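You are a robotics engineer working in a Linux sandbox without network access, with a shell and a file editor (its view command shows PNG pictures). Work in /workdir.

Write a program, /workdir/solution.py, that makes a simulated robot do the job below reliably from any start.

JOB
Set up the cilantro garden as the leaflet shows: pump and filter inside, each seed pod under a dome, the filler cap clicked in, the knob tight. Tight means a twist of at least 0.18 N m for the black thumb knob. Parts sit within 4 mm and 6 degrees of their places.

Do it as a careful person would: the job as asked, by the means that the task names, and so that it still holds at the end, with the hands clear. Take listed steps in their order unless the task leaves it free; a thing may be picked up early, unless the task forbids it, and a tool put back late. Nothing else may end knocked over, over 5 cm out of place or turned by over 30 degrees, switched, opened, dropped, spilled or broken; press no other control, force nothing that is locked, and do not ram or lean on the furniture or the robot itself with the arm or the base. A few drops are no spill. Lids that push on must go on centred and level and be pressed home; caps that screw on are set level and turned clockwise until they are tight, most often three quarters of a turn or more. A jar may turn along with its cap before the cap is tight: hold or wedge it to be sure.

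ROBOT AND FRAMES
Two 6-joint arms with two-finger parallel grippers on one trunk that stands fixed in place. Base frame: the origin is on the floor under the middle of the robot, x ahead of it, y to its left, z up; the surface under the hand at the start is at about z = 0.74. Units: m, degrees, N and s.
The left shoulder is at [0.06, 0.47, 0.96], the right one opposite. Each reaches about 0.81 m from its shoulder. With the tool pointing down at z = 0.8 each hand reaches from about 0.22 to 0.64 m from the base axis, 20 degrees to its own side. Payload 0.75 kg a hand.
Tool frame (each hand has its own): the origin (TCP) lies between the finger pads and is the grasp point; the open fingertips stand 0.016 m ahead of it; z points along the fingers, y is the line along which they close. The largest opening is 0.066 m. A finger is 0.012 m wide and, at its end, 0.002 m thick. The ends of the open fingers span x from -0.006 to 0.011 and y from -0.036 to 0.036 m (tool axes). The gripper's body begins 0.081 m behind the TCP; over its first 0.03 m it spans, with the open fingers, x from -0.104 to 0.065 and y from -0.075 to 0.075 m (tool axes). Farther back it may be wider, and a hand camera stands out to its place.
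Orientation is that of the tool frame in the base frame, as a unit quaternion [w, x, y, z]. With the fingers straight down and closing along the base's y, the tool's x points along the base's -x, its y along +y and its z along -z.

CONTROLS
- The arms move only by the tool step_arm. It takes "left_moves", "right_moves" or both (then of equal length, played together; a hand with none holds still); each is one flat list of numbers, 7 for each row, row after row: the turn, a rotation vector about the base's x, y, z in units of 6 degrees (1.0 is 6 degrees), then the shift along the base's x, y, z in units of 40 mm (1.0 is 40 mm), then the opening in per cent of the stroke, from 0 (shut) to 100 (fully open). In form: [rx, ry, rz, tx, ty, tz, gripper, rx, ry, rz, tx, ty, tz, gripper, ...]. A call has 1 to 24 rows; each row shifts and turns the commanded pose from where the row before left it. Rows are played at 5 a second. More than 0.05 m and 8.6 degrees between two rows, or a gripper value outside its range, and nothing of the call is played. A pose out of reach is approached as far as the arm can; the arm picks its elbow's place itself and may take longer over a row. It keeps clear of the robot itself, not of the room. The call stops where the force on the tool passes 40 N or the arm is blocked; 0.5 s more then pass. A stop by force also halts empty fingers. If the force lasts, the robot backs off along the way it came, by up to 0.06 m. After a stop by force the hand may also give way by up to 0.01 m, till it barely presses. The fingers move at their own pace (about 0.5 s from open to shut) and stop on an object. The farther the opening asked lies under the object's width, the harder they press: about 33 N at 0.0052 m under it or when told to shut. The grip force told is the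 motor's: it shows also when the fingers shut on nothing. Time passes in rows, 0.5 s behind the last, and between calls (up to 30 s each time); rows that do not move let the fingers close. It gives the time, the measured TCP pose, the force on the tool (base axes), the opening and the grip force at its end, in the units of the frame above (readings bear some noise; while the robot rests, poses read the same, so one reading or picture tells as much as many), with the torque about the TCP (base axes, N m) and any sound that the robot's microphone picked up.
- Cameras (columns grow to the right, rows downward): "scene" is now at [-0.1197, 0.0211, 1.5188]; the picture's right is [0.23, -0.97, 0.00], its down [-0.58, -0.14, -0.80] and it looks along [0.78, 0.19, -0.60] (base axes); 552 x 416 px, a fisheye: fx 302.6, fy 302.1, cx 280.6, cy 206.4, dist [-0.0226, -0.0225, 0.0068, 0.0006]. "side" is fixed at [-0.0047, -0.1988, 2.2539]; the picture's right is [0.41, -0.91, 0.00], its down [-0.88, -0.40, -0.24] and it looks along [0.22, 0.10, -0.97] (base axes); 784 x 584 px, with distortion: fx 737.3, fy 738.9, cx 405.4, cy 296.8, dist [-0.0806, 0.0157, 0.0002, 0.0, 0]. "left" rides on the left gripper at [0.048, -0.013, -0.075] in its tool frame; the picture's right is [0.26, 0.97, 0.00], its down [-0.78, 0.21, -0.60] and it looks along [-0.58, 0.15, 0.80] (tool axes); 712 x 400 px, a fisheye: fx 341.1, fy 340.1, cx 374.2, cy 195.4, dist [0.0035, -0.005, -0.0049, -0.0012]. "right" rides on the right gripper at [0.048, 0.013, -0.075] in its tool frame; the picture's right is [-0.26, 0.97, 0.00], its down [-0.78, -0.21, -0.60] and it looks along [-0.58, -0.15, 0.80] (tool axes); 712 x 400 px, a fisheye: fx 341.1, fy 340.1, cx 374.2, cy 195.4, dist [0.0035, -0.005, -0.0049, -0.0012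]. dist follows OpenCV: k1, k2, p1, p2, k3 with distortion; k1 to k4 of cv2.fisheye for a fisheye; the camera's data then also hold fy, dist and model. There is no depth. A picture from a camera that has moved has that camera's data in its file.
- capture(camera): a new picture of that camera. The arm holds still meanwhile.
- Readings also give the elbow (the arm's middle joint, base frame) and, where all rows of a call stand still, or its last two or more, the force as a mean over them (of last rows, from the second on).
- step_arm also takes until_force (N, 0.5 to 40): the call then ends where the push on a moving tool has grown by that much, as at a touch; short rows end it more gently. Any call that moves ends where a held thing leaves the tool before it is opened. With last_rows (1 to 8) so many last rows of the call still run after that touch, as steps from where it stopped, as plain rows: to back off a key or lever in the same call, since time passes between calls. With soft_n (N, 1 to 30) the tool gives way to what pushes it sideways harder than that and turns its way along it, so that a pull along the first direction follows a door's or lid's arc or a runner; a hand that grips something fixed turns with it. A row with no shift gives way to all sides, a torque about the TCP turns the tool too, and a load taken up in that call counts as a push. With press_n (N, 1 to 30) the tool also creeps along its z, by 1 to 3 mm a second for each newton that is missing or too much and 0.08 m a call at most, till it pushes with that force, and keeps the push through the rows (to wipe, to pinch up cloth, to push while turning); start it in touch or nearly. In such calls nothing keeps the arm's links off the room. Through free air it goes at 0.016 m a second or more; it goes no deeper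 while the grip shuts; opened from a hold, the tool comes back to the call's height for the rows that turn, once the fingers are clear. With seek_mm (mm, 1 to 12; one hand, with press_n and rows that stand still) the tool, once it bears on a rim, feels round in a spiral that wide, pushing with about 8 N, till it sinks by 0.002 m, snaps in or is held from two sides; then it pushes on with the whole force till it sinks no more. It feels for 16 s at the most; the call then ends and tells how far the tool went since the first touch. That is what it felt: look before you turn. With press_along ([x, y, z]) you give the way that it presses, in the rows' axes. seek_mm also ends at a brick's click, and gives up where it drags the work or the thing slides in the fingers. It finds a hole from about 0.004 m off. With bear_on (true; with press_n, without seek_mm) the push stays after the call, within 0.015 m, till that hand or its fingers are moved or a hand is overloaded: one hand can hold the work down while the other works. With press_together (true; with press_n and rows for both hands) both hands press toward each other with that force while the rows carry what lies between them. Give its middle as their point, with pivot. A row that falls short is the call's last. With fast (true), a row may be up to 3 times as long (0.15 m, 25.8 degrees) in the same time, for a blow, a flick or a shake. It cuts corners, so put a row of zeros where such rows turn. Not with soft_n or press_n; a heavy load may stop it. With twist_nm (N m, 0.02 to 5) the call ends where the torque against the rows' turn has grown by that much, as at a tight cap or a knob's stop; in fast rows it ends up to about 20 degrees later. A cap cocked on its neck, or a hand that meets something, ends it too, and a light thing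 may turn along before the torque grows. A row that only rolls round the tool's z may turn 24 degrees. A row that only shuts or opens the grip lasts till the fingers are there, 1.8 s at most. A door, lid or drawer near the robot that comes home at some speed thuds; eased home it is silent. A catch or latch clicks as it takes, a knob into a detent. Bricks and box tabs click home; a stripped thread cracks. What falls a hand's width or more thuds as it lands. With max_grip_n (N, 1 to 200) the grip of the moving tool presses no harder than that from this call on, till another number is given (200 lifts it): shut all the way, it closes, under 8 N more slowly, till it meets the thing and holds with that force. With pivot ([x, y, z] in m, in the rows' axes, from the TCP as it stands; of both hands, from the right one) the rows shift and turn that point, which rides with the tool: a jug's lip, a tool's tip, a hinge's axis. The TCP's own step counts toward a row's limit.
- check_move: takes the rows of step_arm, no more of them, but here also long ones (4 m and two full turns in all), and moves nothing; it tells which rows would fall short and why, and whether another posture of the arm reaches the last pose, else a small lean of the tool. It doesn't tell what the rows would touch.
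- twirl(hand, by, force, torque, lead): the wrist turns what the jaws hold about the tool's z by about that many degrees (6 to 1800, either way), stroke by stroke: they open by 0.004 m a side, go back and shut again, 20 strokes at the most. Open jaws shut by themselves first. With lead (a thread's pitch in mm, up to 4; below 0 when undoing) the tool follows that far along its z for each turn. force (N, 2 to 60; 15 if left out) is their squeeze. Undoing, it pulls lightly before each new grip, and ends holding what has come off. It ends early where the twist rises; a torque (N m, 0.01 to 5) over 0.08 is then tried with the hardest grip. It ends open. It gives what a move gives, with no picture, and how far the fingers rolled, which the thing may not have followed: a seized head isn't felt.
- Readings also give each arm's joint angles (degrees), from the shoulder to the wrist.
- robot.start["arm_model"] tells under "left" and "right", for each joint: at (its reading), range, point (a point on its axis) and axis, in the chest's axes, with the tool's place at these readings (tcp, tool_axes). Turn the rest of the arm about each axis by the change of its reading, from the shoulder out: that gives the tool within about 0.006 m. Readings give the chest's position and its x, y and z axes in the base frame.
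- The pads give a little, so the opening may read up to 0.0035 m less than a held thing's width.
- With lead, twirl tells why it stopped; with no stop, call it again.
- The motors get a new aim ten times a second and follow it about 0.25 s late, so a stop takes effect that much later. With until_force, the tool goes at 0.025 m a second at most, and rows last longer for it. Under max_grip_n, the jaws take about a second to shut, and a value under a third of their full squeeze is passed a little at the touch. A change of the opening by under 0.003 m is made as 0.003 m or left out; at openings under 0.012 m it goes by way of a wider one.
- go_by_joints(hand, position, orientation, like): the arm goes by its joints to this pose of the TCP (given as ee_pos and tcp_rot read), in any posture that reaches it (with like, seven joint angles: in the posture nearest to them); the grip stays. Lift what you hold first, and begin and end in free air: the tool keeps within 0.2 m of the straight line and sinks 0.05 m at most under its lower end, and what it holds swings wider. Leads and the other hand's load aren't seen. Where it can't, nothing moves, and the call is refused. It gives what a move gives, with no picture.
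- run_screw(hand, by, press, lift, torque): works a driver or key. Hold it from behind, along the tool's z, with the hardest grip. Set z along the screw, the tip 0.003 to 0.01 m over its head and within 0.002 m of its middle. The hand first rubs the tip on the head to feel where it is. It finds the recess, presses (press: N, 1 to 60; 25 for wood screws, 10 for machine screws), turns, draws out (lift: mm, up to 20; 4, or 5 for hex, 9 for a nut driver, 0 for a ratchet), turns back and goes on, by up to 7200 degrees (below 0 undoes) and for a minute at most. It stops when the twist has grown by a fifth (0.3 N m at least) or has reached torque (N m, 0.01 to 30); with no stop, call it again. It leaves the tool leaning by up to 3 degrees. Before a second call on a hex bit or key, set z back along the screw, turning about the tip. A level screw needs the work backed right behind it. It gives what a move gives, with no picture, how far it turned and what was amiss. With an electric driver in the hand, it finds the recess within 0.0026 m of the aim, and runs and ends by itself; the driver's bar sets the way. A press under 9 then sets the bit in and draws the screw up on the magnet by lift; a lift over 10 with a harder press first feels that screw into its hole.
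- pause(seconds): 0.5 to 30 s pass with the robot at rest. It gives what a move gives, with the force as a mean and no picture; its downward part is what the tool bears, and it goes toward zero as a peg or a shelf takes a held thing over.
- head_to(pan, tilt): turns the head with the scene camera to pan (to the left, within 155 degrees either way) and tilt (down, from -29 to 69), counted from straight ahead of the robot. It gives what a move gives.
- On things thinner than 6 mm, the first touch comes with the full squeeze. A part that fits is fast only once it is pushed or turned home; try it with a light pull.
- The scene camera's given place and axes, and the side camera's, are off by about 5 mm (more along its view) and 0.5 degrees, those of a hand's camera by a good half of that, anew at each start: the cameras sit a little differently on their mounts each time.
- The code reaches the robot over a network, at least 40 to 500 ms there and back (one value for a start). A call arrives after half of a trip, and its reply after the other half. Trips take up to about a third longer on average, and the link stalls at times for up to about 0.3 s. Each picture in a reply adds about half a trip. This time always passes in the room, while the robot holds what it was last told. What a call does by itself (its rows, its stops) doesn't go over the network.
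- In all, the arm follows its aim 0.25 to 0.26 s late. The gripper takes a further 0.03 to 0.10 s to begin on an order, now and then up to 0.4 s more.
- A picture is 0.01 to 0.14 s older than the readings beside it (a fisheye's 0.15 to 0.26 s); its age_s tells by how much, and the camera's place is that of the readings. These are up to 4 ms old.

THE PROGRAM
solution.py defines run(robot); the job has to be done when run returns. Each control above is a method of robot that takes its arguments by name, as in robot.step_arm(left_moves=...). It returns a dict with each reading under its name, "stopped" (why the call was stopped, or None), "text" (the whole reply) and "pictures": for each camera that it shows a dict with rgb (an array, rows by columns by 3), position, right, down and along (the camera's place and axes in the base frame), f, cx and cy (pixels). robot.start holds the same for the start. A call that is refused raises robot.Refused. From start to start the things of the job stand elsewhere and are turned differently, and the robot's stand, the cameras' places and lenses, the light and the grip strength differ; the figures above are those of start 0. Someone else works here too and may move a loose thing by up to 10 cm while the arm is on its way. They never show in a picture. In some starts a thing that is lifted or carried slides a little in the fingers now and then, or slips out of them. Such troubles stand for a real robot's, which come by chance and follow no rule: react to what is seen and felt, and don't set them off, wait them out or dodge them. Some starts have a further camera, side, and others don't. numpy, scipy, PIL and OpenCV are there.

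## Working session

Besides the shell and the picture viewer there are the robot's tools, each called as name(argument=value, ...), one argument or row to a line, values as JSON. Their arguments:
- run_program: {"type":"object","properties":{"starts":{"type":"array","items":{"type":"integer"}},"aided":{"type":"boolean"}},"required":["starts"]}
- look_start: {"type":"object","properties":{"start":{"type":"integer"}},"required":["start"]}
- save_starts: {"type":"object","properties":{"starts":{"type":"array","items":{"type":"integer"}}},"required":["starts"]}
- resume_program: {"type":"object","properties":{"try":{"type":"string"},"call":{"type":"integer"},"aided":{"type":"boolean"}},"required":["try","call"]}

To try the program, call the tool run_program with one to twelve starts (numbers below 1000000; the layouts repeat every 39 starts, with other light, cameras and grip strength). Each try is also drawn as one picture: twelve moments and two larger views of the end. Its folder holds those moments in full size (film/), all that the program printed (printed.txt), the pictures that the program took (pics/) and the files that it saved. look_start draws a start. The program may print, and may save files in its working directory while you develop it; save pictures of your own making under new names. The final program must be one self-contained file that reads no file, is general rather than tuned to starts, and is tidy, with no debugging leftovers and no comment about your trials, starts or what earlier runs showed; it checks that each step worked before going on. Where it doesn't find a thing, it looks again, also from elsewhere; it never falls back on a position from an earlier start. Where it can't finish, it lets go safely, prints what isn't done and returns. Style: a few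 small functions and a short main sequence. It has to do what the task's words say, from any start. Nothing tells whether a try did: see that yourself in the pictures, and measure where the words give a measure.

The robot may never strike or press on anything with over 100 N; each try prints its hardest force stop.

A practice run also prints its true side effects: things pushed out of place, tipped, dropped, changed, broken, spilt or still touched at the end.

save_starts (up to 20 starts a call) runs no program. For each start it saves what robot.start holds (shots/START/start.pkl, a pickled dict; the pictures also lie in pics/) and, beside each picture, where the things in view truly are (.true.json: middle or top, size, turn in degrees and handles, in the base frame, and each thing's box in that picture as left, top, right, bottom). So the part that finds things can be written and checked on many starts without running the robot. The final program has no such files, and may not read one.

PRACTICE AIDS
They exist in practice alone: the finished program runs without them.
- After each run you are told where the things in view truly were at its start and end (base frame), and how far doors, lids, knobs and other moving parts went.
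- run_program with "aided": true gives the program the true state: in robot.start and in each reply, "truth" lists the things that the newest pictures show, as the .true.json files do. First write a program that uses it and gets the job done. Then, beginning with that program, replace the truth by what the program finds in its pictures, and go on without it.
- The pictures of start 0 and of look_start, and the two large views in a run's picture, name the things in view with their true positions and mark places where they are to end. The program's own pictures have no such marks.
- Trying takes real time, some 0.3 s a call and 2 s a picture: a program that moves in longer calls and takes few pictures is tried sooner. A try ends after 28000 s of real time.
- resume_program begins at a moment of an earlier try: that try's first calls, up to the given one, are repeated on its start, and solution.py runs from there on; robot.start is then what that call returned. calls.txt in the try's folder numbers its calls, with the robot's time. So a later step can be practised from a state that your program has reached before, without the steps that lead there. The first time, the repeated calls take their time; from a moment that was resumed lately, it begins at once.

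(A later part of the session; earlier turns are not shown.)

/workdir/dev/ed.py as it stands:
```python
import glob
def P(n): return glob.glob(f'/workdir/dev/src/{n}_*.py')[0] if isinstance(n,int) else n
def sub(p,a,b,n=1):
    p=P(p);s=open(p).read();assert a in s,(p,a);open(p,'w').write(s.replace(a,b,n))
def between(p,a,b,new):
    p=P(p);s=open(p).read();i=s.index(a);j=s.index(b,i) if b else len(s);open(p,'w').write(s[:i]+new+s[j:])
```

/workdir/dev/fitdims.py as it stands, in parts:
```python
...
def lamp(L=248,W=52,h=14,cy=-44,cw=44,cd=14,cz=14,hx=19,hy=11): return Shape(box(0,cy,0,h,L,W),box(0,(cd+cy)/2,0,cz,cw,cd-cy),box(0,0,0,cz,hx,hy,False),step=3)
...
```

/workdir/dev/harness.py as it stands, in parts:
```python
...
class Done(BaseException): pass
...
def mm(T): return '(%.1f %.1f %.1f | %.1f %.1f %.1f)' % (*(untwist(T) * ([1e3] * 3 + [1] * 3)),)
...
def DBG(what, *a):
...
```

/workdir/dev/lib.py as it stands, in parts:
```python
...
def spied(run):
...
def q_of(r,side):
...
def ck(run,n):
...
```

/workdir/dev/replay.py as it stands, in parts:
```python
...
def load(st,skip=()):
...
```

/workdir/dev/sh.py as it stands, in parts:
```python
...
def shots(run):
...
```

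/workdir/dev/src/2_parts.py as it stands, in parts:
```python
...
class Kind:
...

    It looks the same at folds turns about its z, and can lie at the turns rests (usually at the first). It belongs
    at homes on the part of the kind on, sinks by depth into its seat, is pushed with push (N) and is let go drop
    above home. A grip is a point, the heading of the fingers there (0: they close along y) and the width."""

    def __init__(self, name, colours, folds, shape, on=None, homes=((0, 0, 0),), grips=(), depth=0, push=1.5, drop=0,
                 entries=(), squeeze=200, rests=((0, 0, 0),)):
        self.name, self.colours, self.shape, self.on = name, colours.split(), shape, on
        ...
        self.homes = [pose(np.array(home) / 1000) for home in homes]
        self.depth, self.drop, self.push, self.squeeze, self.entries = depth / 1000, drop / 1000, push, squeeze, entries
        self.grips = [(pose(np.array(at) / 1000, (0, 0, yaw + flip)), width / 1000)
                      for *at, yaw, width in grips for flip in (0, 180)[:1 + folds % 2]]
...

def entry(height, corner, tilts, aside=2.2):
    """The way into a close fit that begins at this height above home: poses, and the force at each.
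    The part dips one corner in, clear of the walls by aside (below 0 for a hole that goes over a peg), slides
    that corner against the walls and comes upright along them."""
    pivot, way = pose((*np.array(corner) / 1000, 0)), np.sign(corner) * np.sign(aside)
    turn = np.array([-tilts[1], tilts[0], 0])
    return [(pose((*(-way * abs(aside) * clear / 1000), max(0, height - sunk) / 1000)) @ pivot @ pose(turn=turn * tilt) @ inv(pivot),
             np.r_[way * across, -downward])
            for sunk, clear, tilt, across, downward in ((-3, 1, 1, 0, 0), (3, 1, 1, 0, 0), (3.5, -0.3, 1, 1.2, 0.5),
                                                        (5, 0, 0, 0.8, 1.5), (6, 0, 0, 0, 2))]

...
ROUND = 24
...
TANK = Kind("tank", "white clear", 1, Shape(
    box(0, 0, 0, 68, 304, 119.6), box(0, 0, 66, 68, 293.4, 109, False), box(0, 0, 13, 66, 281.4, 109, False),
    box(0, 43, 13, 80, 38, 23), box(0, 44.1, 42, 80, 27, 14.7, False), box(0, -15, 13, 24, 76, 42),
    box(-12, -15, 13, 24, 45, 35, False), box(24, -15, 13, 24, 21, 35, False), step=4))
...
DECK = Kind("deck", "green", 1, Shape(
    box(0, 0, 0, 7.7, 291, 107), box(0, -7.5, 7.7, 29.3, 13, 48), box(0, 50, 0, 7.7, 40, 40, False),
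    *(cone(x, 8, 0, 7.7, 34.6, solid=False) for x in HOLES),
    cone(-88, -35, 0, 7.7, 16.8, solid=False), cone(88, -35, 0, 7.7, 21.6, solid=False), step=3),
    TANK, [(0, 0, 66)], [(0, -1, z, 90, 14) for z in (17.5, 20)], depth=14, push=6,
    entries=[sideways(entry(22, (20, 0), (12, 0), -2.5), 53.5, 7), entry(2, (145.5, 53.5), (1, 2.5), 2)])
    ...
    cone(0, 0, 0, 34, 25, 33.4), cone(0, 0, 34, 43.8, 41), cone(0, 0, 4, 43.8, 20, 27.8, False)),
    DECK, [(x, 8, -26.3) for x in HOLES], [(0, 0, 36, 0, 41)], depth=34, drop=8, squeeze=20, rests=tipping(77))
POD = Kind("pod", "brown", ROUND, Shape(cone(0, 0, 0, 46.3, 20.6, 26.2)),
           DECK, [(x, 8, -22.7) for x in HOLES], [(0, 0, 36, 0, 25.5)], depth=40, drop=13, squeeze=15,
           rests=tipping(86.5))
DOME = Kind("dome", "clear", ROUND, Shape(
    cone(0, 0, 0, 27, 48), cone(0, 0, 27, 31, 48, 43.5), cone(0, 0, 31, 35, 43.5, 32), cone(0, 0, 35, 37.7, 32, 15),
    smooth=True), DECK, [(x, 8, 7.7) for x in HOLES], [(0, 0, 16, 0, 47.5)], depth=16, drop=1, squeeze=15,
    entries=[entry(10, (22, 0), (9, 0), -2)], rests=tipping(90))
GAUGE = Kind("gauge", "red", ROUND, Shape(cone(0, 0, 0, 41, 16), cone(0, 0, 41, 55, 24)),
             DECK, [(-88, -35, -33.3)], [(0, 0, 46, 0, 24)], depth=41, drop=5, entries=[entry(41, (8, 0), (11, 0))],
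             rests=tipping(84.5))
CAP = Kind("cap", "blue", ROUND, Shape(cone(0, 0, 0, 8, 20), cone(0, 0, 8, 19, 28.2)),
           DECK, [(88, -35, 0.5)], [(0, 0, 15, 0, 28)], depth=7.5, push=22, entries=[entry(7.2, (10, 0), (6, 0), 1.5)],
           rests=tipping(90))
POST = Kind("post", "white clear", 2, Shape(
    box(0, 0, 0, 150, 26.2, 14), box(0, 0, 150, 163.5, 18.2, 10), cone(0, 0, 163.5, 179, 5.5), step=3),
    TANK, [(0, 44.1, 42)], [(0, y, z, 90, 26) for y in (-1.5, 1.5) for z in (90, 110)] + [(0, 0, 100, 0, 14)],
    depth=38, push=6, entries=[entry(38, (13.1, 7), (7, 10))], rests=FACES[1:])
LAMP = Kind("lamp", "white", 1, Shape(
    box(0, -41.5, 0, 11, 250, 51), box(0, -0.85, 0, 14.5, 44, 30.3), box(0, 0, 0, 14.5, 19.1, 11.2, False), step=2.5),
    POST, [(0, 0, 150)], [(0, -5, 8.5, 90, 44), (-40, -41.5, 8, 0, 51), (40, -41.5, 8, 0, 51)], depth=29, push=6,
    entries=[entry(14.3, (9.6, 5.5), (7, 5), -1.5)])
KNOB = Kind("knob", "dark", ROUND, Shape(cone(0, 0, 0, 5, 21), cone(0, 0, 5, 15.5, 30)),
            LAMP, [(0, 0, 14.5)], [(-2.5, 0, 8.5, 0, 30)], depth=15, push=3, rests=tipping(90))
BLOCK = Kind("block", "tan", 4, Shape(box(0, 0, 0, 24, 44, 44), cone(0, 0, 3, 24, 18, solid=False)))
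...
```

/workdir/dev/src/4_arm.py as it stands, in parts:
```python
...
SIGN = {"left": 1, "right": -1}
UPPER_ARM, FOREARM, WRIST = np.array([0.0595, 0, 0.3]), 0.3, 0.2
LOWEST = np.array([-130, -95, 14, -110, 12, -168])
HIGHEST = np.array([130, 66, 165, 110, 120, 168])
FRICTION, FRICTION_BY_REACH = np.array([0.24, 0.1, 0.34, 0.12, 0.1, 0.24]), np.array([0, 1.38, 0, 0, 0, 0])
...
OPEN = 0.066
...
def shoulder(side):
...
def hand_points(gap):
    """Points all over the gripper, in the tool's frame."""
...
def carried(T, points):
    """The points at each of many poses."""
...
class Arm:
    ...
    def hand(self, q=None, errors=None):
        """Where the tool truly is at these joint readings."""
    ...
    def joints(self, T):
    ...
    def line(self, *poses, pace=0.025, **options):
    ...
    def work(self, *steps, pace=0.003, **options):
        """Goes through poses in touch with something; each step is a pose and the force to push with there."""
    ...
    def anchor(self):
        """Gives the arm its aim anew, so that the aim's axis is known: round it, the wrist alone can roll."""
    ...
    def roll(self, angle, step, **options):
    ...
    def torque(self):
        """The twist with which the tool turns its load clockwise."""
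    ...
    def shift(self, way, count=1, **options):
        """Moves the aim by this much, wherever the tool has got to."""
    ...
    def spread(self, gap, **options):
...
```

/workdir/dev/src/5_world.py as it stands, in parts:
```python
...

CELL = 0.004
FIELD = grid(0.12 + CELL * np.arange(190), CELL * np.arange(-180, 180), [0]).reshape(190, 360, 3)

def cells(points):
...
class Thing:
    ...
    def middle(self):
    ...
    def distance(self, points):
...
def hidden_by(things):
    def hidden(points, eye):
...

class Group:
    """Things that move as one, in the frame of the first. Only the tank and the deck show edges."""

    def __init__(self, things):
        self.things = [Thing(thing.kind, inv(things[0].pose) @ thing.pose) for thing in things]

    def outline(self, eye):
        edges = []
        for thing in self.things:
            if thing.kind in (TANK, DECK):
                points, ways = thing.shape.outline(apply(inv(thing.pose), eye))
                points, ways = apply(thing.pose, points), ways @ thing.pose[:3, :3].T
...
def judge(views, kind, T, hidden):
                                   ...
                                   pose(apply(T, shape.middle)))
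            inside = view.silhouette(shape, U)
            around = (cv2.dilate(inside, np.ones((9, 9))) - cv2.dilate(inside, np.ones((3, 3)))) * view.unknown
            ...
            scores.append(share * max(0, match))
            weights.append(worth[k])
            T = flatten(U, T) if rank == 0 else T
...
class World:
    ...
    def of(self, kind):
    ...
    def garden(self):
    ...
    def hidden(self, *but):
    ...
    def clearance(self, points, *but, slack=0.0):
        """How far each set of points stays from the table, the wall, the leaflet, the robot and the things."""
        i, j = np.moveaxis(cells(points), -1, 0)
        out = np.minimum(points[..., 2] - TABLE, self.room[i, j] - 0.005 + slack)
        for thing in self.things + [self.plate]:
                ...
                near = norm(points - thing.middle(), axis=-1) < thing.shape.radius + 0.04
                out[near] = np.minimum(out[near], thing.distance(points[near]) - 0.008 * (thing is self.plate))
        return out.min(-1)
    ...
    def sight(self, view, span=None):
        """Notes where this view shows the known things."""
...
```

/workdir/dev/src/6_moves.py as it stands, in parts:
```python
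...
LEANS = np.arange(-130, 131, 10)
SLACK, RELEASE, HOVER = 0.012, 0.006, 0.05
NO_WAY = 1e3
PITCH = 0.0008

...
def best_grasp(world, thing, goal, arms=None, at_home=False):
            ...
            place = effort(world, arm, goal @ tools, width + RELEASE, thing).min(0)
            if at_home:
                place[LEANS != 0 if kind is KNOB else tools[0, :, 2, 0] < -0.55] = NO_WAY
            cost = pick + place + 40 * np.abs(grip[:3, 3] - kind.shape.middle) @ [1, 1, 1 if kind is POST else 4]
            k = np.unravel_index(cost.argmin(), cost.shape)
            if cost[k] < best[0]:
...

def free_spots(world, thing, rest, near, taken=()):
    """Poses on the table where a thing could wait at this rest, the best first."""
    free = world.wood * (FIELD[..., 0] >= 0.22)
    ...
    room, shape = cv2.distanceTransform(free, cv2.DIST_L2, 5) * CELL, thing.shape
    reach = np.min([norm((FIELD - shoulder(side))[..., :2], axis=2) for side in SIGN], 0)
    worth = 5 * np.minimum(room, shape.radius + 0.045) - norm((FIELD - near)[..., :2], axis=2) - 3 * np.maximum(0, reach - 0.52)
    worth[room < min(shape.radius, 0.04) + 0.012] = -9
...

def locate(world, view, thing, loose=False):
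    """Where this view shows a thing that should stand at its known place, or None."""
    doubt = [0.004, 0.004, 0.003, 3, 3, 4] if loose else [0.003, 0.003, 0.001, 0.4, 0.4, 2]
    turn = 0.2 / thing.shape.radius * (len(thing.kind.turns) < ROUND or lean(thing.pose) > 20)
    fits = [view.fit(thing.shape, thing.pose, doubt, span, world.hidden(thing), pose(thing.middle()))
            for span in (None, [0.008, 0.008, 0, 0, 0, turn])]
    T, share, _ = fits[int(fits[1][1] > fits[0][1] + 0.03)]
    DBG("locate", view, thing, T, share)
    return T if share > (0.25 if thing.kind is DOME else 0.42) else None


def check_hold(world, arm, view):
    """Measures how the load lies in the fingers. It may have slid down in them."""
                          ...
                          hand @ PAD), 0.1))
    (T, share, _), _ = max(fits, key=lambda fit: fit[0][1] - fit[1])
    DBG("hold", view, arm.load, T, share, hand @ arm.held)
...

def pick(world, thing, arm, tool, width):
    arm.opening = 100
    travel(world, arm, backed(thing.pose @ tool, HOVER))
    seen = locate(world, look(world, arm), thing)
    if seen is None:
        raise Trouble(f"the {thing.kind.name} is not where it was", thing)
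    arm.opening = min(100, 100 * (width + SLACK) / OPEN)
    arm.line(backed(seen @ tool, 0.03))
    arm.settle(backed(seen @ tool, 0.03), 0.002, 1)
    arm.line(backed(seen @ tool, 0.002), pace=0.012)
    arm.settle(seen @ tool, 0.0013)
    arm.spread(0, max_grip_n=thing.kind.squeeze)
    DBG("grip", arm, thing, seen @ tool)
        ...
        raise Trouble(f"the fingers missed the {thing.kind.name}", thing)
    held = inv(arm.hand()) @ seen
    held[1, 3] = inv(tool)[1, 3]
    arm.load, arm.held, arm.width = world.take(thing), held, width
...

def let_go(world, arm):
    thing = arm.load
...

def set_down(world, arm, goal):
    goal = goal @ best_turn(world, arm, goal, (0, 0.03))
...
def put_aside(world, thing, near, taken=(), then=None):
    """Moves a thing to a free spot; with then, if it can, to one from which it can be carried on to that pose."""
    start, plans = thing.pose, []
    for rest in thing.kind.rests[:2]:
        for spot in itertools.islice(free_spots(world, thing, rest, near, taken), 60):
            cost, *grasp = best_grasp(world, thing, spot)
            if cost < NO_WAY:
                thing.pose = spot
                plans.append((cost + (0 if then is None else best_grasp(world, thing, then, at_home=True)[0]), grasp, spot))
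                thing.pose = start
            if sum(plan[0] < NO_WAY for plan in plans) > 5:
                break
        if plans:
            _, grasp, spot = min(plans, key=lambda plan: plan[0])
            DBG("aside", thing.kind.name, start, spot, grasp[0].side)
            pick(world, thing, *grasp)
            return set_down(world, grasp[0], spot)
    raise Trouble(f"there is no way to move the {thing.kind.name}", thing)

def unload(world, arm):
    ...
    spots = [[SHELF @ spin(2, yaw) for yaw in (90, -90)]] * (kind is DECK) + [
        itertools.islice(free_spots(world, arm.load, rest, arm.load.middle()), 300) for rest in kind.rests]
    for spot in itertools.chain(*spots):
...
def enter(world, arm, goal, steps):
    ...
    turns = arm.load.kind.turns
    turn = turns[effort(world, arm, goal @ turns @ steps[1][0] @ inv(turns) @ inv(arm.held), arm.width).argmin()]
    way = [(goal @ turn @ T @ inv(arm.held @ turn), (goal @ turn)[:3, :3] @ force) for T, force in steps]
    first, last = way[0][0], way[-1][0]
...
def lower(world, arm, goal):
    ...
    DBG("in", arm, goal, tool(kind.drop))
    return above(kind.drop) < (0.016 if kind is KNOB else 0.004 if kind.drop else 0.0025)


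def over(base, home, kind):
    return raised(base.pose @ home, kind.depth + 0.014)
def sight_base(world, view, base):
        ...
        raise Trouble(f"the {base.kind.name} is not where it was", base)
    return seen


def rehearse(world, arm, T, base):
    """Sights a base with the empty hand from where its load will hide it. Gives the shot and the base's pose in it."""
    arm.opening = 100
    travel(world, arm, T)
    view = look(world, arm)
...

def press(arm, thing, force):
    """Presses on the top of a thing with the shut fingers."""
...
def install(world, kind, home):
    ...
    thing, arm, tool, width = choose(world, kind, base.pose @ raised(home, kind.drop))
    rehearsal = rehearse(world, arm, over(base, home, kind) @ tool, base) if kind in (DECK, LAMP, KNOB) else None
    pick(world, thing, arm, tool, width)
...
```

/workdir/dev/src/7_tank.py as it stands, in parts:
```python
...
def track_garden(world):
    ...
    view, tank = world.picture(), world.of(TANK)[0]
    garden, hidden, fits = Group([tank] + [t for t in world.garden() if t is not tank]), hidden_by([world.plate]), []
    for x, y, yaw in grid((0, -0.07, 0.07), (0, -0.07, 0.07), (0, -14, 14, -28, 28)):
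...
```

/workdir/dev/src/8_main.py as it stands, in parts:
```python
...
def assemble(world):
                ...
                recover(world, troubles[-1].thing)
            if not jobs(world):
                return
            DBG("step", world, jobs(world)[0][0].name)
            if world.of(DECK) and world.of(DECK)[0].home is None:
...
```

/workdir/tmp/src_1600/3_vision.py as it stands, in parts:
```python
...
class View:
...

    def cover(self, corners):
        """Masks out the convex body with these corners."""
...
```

```bash
cd /workdir/dev; . ~/.env; python - <<'E'
from sh import *
R=spied('031_start46');w=ck('031_start46',355);arm=w.arms[1]
for n in range(360,368):
    r=R[n];print(n,mm(arm.hand(q_of(r,'right')))[:20],r.get('right_force'),r.get('right_finger_gap'),r.get('heard',''))
for s in shots('031_start46'):
    if 350<s['n']<380 and s['tag']=='view': print(s['n'],[(t['centre']) for t in s['truth'] if 'pod' in t['name'] and t['centre'][1]<-0.5])
E
```

```text
360 (572.7 -549.2 813.7  [1.2, 0.3, 1.2] 0.0369 
361 (571.9 -551.9 813.7  [-3.6, 1.5, -0.4] 0.0369 
362 (580.4 -555.7 791.6  [-1.6, 1.2, 0.8] 0.0369 
363 (579.5 -557.1 789.0  [0.2, -0.2, 0.8] 0.0369 
364 (577.1 -554.2 785.2  [-0.6, 0.0, -0.3] 0.0369 
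365 (576.1 -556.5 785.3  [1.4, 0.4, -2.5] 0.0369 
366 (578.4 -556.4 787.5  [0.3, -0.2, -1.1] 0.0 
367 (578.5 -555.9 787.8  [1.2, -0.5, -2.7] 0.0369 
355 [[0.582, -0.557, 0.764]]
359 [[0.582, -0.557, 0.764]]
370 [[0.602, -0.641, 0.751]]
373 [[0.602, -0.641, 0.751]]
376 [[0.602, -0.641, 0.751]]
379 [[0.602, -0.641, 0.751]]
```

```bash
cd /workdir/dev; . ~/.env; cp -r src /workdir/tmp/src_031; python - <<'E'
from ed import *
# ---- parts
sub(2,'''def entry(height, corner, tilts, aside=2.2):''','''def entry(height, corner, tilts, aside=2.2, firm=1.2):''')
sub(2,'''    that corner against the walls and comes upright along them."""
    pivot, way = pose((*np.array(corner) / 1000, 0)), np.sign(corner) * np.sign(aside)''','''    that corner against the walls with the force firm, and comes upright along them."""
    pivot, way = pose((*np.array(corner) / 1000, 0)), np.sign(corner) * np.sign(aside)''')
sub(2,'''-way * abs(aside) * clear''','''-way * np.abs(aside) * clear''')
sub(2,'''(3.5, -0.3, 1, 1.2, 0.5),
                                                        (5, 0, 0, 0.8, 1.5), (6, 0, 0, 0, 2))]''','''(3.5, -0.3, 1, firm, 0.5),
                                                        (5, 0, 0, 0.7 * firm, 1.5), (6, 0, 0, 0, 2))]''')
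# ---- vision
sub(3,'''    def cover(self, corners):''','''    def match(self, kind, T, shown):
        """How much more of a kind's colour lies inside its outline at T than around it, where the mask shown is set."""
        inside, colour = self.silhouette(kind.shape, T), self.coloured(*kind.colours)
        around = cv2.dilate(inside, np.ones((9, 9))) - cv2.dilate(inside, np.ones((3, 3)))
        inner, outer = ((colour * part * shown).sum() / ((part * shown).sum() + 1) for part in (inside, around))
        return max(0, inner - outer)

    def cover(self, corners):''')
# ---- arm
sub(4,'LOWEST = np.array([-130, -95, 14,','LOWEST = np.array([-130, -95, 21,')
sub(4,'HIGHEST = np.array([130, 66,','HIGHEST = np.array([130, 68,')
# ---- world
between(5,'''            inside = view.silhouette(shape, U)''','''            weights.append(worth[k])''','''            scores.append(share * view.match(kind, U, view.unknown))
''')
between(5,'class Group:','    def outline(self, eye):','''class Group:
    """Things that move as one, in the frame of the first. Only those of the given kinds show edges."""

    def __init__(self, things, *kinds):
        self.things, self.kinds = [Thing(thing.kind, inv(things[0].pose) @ thing.pose) for thing in things], kinds

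''')
sub(5,'''            if thing.kind in (TANK, DECK):
                points, ways''','''            if thing.kind in self.kinds:
                points, ways''')
sub(5,'''        i, j = np.moveaxis(cells(points), -1, 0)
        out = np.minimum(points[..., 2] - TABLE, self.room[i, j] - 0.005 + slack)''','''        height = points[..., 2] - TABLE
        i, j = np.moveaxis(cells(points - height[..., None] * [LEAFLET_SLOPE, 0, 0]), -1, 0)
        out = np.minimum(height, self.room[i, j] - 0.005 + slack)''')
sub(5,'''thing.distance(points[near]) - 0.008 * (thing is self.plate))''','''thing.distance(points[near]))''')
sub(5,'CELL = 0.004\n','CELL, LEAFLET_SLOPE = 0.004, 0.36\n')
sub(7,'Group([tank] + [t for t in world.garden() if t is not tank]), hidden_by([world.plate]), []','Group([tank] + [t for t in world.garden() if t is not tank], TANK, DECK), hidden_by([world.plate]), []')
# ---- moves
sub(6,'''            if at_home:
                place[LEANS != 0 if kind is KNOB else tools[0, :, 2, 0] < -0.55] = NO_WAY''','''            if at_home:
                place[LEANS != 0 if kind is KNOB else tools[0, :, 2, 0] < -0.55] = NO_WAY
            if kind is LAMP and at_home:
                place += strain(arm, raised(goal, 0.02) @ kind.entries[0][0][0] @ tools[0]).clip(0, 8)''')
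sub(6,'''def free_spots(world, thing, rest, near, taken=()):
    """Poses on the table where a thing could wait at this rest, the best first."""''','''def free_spots(world, arm, thing, rest, near, taken=()):
    """Poses on the table where an arm could leave a thing at this rest, the best first."""''')
sub(6,'''    reach = np.min([norm((FIELD - shoulder(side))[..., :2], axis=2) for side in SIGN], 0)
''','''    reach = norm((FIELD - shoulder(arm.side))[..., :2], axis=2)
''')
sub(6,'''- 3 * np.maximum(0, reach - 0.52)''','''- 5 * np.maximum(0, reach - 0.52)''')
between(6,'''    start, plans = thing.pose, []''','''        if plans:''','''    start, plans = thing.pose, []
    arms = [arm for arm in world.arms if best_grasp(world, thing, start, [arm])[0] < NO_WAY]
    for rest in thing.kind.rests[:2]:
        for arm in arms:
            for spot in itertools.islice(free_spots(world, arm, thing, rest, near, taken), 60):
                cost, *grasp = best_grasp(world, thing, spot, [arm])
                if cost < NO_WAY:
                    thing.pose = spot
                    onward = 0 if then is None else best_grasp(world, thing, then, at_home=True)[0]
                    thing.pose = start
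                    plans.append((cost + onward + 5 * norm((spot[:3, 3] - near)[:2]), grasp, spot))
                if sum(plan[0] < NO_WAY and plan[1][0] is arm for plan in plans) > 5:
                    break
''')
sub(6,'free_spots(world, arm.load, rest,','free_spots(world, arm, arm.load, rest,')
between(6,'def locate(','def check_hold','''def locate(world, view, thing, loose=False):
    """Where this view shows a thing that should stand at its known place, or None. If loose, it may also lean."""
    doubt = [0.004, 0.004, 0.003, 3, 3, 4] if loose else [0.003, 0.003, 0.001, 0.4, 0.4, 2]
    turn = 0.2 / thing.shape.radius * (len(thing.kind.turns) < ROUND or lean(thing.pose) > 20)
    spans = [None, [0.008, 0.008, 0, 0, 0, turn]] + [[0.005, 0.005, 0, 4, 4, 0]] * (loose and thing.kind is LAMP)
    fits = [view.fit(thing.shape, thing.pose, doubt, span, world.hidden(thing), pose(thing.middle())) for span in spans]
    T, share, _ = max(fits, key=lambda fit: fit[1] + 0.03 * (fit is fits[0]))
    DBG("locate", view, thing, T, share)
    return T if share > (0.25 if thing.kind is DOME else 0.52 if loose else 0.4) else None


''')
sub(6,'''    (T, share, _), _ = max(fits, key=lambda fit: fit[0][1] - fit[1])''','''    (T, share, _), _ = max(fits, key=lambda fit: fit[0][1] - fit[1] + view.match(arm.load.kind, fit[0][0], view.free) / 2)''')
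sub(6,'''def pick(world, thing, arm, tool, width):
    arm.opening = 100''','''def grasp(world, thing, arm, tool, width):
    """Looks at a thing from near and shuts the fingers on it. Gives the pose at which it was seen."""
    arm.opening = 100''')
sub(6,'''    seen = locate(world, look(world, arm), thing)
    if seen is None:
        raise Trouble(f"the {thing.kind.name} is not where it was", thing)
    arm.opening = min''','''    seen = sight(world, look(world, arm), thing)
    arm.opening = min''')
sub(6,'''    held = inv(arm.hand()) @ seen
    held[1, 3]''','''    return seen


def pick(world, thing, arm, tool, width):
    seen = grasp(world, thing, arm, tool, width)
    held = inv(arm.hand()) @ seen
    held[1, 3]''')
sub(6,'cost, *grasp = best_grasp(world, thing, spot, [arm])','cost, *how = best_grasp(world, thing, spot, [arm])')
sub(6,'[:2]), grasp, spot))','[:2]), how, spot))')
between(6,'''            _, grasp, spot = min(plans''','''    raise Trouble(f"there is no way to move''','''            _, how, spot = min(plans, key=lambda plan: plan[0])
            DBG("aside", thing.kind.name, start, spot, how[0].side)
            pick(world, thing, *how)
            return set_down(world, how[0], spot)
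''')
sub(6,'def check_hold(','''def sight(world, view, thing):
    seen = locate(world, view, thing)
    if seen is None:
        raise Trouble(f"the {thing.kind.name} is not where it was", thing)
    return seen


def check_hold(''')
sub(6,'''    turn = turns[effort(world, arm, goal @ turns @ steps[1][0] @ inv(turns) @ inv(arm.held), arm.width).argmin()]
''','''    dipped = goal @ turns @ steps[1][0] @ inv(turns)
    crowded = np.maximum(0, 0.003 - world.clearance(carried(dipped, arm.load.shape.points)[:, :, None])).mean(1)
    turn = turns[np.argmin(effort(world, arm, dipped @ inv(arm.held), arm.width) + 2e4 * crowded)]
''')
sub(6,'''    return above(kind.drop) < (0.016 if kind is KNOB else 0.004 if kind.drop else 0.0025)''','''    return -0.006 < above(kind.drop) < kind.leeway''')
between(6,'def over(base','def press(','''def around(point, reach):
    """Hides all that lies farther than reach from a point."""
    return lambda points, _: norm(points - point, axis=1) > reach


def peek(world, arm, view, start, marks):
    """Takes the load from the pose start to where it hides least of the points marks. Gives the view from there."""
    points = np.vstack([hand_points(arm.gap), apply(arm.held, arm.load.shape.points)])
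    shifts = grid((-0.035, 0, 0.035), (-0.09, -0.065, -0.04, 0, 0.04, 0.065, 0.09), (0, -0.03))
    tools = np.array([start @ pose(shift) @ inv(arm.held) for shift in shifts])
    cost = 3 * norm(shifts, axis=1) + strain(arm, tools) / 10 + NO_WAY * (world.clearance(carried(tools, points)) < 0.009)
    for k, T in enumerate(tools):
        view.pose = T @ arm.mount
        cost[k] += 2 * norm(marks.mean(0) - view.pose[:3, 3]) - 1.5 * np.mean(view.sample(view.free, view.project(marks)))
    DBG("peek", shifts[cost.argmin()], "%.2f" % cost.min())
    travel(world, arm, tools[cost.argmin()])
    return look(world, arm)


def sight_stud(world, view):
    """How far the top of the post is off its known place in this view."""
    post = world.of(POST)[0]
    top = post.pose @ pose((0, 0, 0.166))
    parts = Group([post] + [lamp for lamp in world.of(LAMP) if lamp.home is not None], POST, LAMP)
    T, share, _ = view.fit(parts, post.pose, [0.004, 0.004, 0.0015, 2, 2, 2], [0.009, 0.009, 0, 0, 0, 0],
                           around(top[:3, 3], 0.038), top)
    DBG("locate", view, post, T, share)
    if share < 0.4:
        raise Trouble("the top of the post is not where it was", post)
    return (T @ inv(post.pose) @ top - top)[:3, 3]


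def sight_home(world, arm, base, home):
    """Measures how the load lies in the fingers and where its home is. Gives that pose."""
    kind, view = arm.load.kind, look(world, arm)
    check_hold(world, arm, view)
    if kind in (DECK, LAMP, KNOB):
        under = world.of(TANK if kind is DECK else POST)[0]
        marks = under.shape.points[under.shape.points[:, 2] > under.shape.high[2] - 0.035]
        view = peek(world, arm, view, raised(base.pose @ home, kind.depth + ABOVE), apply(under.pose, marks))
        check_hold(world, arm, view)
    return (pose(sight_stud(world, view)) @ base.pose if kind in (LAMP, KNOB) else sight(world, view, base)) @ home


def insert(world, arm, base, home):
    """Brings the load over its home on the base, and into it. Each further try aims a little to another side."""
    kind = arm.load.kind
    home = home @ best_turn(world, arm, base.pose @ home, (kind.drop, kind.depth + ABOVE))
    travel(world, arm, raised(base.pose @ home, kind.depth + ABOVE) @ inv(arm.held))
    for x, y in ((0, 0), (0, 0), (0, 1.3), (0, -1.3), (1.3, 0), (-1.3, 0)):
        goal = sight_home(world, arm, base, home) @ pose((x / 1000, y / 1000, 0))
        if kind in (DECK, LAMP, KNOB):
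            travel(world, arm, raised(goal, kind.depth + ABOVE) @ inv(arm.held))
        if kind is KNOB:
            arm.anchor()
        if lower(world, arm, goal):
            if not kind.drop:
                arm.work((arm.hand(), (0, 0, -1)))
            return
        arm.line(raised(goal, kind.depth + ABOVE) @ inv(arm.held), pace=0.012)
        check_grip(arm)
    raise Trouble(f"the {kind.name} did not go in")


def regrip(arm, height):
    """Opens the fingers, rolls the wrist back and takes the knob again, with the tool at this height."""
    arm.shift((0, 0, 0.003))
    arm.spread(0.062)
    arm.roll(-145 - arm.q[5], 20)
    for _ in range(5):
        miss = height - arm.hand()[2, 3]
        if abs(miss) > 0.0013:
            arm.shift((0, 0, miss), 3)
    arm.spread(0)
    arm.shift((0, 0, -0.003))


def run_down(arm, height, way):
    """Turns the knob stroke by stroke till it resists or is lost. The tool sinks from this height by way at most."""
    turned, arm.push = 0, None
    for _ in range(14):
        before = arm.q[5]
        stopped = arm.roll(150 - before, 7, twist_nm=0.15)
        turned += arm.q[5] - before
        DBG("turn", "%.0f" % turned, arm.hand(), "gap %.1f tz %.2f" % (arm.gap * 1e3, arm.torque()), arm.force)
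        if stopped or arm.gap < 0.022:
            return
        regrip(arm, height - min(way, PITCH * turned / 360))
    arm.shift((0, 0, 0.003))


def tighten(world):
    """Takes the knob anew, squarely, and turns it on in small steps till the wrist feels more than the twist asked."""
    knob = world.of(KNOB)[0]
    _, arm, tool, width = best_grasp(world, knob, knob.pose, at_home=True)
    if arm is None:
        raise Trouble("the knob is out of reach")
    tool = spin(2, arm.joints(knob.pose @ tool)[5] + 60) @ tool @ pose((-0.0025, 0, 0))
    travel(world, arm, backed(knob.pose @ tool, HOVER))
    arm.anchor()
    seen, most = grasp(world, knob, arm, tool, width), 0
    arm.shift((0, 0, -0.004))
    for _ in range(12):
        if most < TWIST + WRIST_FRICTION + 0.07:
            arm.roll(2.9, 3)
            most = max(most, arm.torque())
            DBG("fine", "%.0f" % arm.q[5], arm.hand(), "gap %.1f tz %.2f" % (arm.gap * 1e3, arm.torque()), arm.force)
    world.tight = most > TWIST + WRIST_FRICTION + 0.025
    if most < WRIST_FRICTION + 0.08:
        run_down(arm, (seen @ tool)[2, 3], 0.001)
    else:
        arm.roll(-1.5, 3)
    arm.shift((0, 0, 0.004))
    release(arm, width)
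    if not world.tight:
        raise Trouble("the knob is not tight yet")


''')
between(6,'def let_go(','def set_down(','''def release(arm, width):
    arm.spread(width + RELEASE)
    start = arm.hand(arm.meant)
    arm.line(backed(start, 0.02), backed(start, HOVER), pace=0.015)
    arm.spread(OPEN)


def let_go(world, arm):
    thing, arm.load = arm.load, None
    thing.pose = arm.hand() @ arm.held
    world.things.append(thing)
    release(arm, arm.width)
    return thing


''')
sub(6,'''SLACK, RELEASE, HOVER = 0.012, 0.006, 0.05''','''SLACK, RELEASE, HOVER, ABOVE = 0.012, 0.006, 0.05, 0.014''')
sub(6,'PITCH = 0.0008','PITCH, TWIST, WRIST_FRICTION = 0.0008, 0.18, 0.1')
between(6,'''    rehearsal = rehearse''',None,'''    pick(world, thing, arm, tool, width)
    arm.clicked = False
    insert(world, arm, base, home)
    if kind is KNOB:
        run_down(arm, (arm.hand() @ arm.held)[2, 3] + 0.0205, 0.0045)
    let_go(world, arm)
    thing.pose, thing.home = base.pose @ home, home
    if kind is CAP and not arm.clicked:
        press(arm, thing, 30)
    if kind is not KNOB:
        check_seat(world, arm, thing, base)
''')
sub(8,'''            if not jobs(world):
                return
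            DBG("step", world, jobs(world)[0][0].name)''','''            DBG("step", world, jobs(world)[0][0].name if jobs(world) else "tighten")
            if not jobs(world):
                return tighten(world)''')
sub(2,'''depth=0, push=1.5, drop=0,
                 entries=(),''','''depth=0, push=1.5, drop=0,
                 leeway=2.5, entries=(),''')
sub(2,'''is pushed with push (N) and is let go drop
    above home. A grip is''','''is pushed with push (N) and is let go drop
    above home, or by leeway higher. A grip is''')
sub(2,'''        self.depth, self.drop, self.push, self.squeeze, self.entries = depth / 1000, drop / 1000, push, squeeze, entries
''','''        self.depth, self.drop, self.leeway = depth / 1000, drop / 1000, leeway / 1000
        self.push, self.squeeze, self.entries = push, squeeze, entries
''')
sub(2,'depth=34, drop=8,','depth=34, drop=8, leeway=4,')
sub(2,'depth=40, drop=13,','depth=40, drop=13, leeway=4,')
sub(2,'depth=16, drop=1,','depth=16, drop=1, leeway=5,')
sub(2,'depth=41, drop=5,','depth=41, drop=5, leeway=4,')
sub(2,'depth=15, push=3,','depth=15, push=3, leeway=9,')
E
cat > x_dome.py <<'E'

def insert(world, arm, base, home):
    kind = arm.load.kind
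    home = home @ best_turn(world, arm, base.pose @ home, (kind.drop, kind.depth + ABOVE))
    travel(world, arm, raised(base.pose @ home, kind.depth + ABOVE) @ inv(arm.held))
    for squeeze, tilt, aside, firm in ((15, 9, 2, 1.2), (15, 14, 4, 3), (6, 9, 2, 1.2), (6, 14, 4, 3)):
        arm.spread(0, max_grip_n=squeeze); arm.shift((0, 0, 0), 5)
        kind.entries = [entry(10, (22, 0), (tilt, 0), -aside, firm)]; res = []
        for x, y in ((0, 0), (0, 2.5), (0, -2.5), (2.5, 0), (-2.5, 0)):
            seen = sight_home(world, arm, base, home); goal = pose((x / 1000, y / 1000, 0)) @ seen
            ok = lower(world, arm, goal)
            res.append('%d(%.1f %.1f %.1f g%.1f)' % (ok, *((arm.hand() @ arm.held - seen)[:3, 3] * 1e3), arm.gap * 1e3))
            arm.line(raised(arm.hand(), 0.015), raised(seen, kind.depth + ABOVE) @ inv(arm.held), pace=0.012)
            check_grip(arm)
        print('RESULT', squeeze, tilt, aside, firm, *res)
    raise Done()
E
ls ../runs/031_start87/ck03*; python build.py ck=../runs/031_start87/ck0341.bin extra=x_dome.py
```

```text
../runs/031_start87/ck0300.bin
../runs/031_start87/ck0321.bin
../runs/031_start87/ck0341.bin
../runs/031_start87/ck0394.bin
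1851 lines 414333
```

```bash
cd /workdir/dev; ls; cat x_dome.py; wc -l src/*; head -c 600 ../solution.py
```

```text
a.py
base.py
build.py
calib.py
cam.py
crops.py
dimfit.py
dims.py
dry.py
e.py
ed.py
fake.py
fing.py
fing2.py
fitdims.py
harness.py
lg.sh
lib.py
plot.py
replay.py
sh.py
shapes.py
src
stat.py
t1.py
t2.py
t3.py
t4.py
t5.py
t6.py
tries.py
vis.py
why.py
x.py
x_dome.py

def insert(world, arm, base, home):
    kind = arm.load.kind
    home = home @ best_turn(world, arm, base.pose @ home, (kind.drop, kind.depth + ABOVE))
    travel(world, arm, raised(base.pose @ home, kind.depth + ABOVE) @ inv(arm.held))
    for squeeze, tilt, aside, firm in ((15, 9, 2, 1.2), (15, 14, 4, 3), (6, 9, 2, 1.2), (6, 14, 4, 3)):
        arm.spread(0, max_grip_n=squeeze); arm.shift((0, 0, 0), 5)
        kind.entries = [entry(10, (22, 0), (tilt, 0), -aside, firm)]; res = []
        for x, y in ((0, 0), (0, 2.5), (0, -2.5), (2.5, 0), (-2.5, 0)):
            seen = sight_home(world, arm, base, home); goal = pose((x / 1000, y / 1000, 0)) @ seen
            ok = lower(world, arm, goal)
            res.append('%d(%.1f %.1f %.1f g%.1f)' % (ok, *((arm.hand() @ arm.held - seen)[:3, 3] * 1e3), arm.gap * 1e3))
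            arm.line(raised(arm.hand(), 0.015), raised(seen, kind.depth + ABOVE) @ inv(arm.held), pace=0.012)
            check_grip(arm)
        print('RESULT', squeeze, tilt, aside, firm, *res)
    raise Done()
  140 src/1_geometry.py
   96 src/2_parts.py
  217 src/3_vision.py
  204 src/4_arm.py
  333 src/5_world.py
  487 src/6_moves.py
  146 src/7_tank.py
  118 src/8_main.py
 1741 total
"""Sets up the cilantro garden. Lengths are in m (shapes in mm), angles in degrees, poses are 4 x 4."""
import itertools

import cv2
import numpy as np
from numpy.linalg import inv, norm

TABLE = 0.74


# ---------------------------------------------------------------- geometry

def pose(at=(0, 0, 0), turn=(0, 0, 0)):
    T = np.eye(4)
    T[:3, :3], T[:3, 3] = cv2.Rodrigues(np.radians(np.array(turn, float)))[0], at
    return T


def spin(axis, angles):
    """Turns about one axis, for one angle or an array of them."""
    a, (i, j) = np.radians(angles), ((1, 2), (2, 0), (0, 1))[axis]
    T =
```

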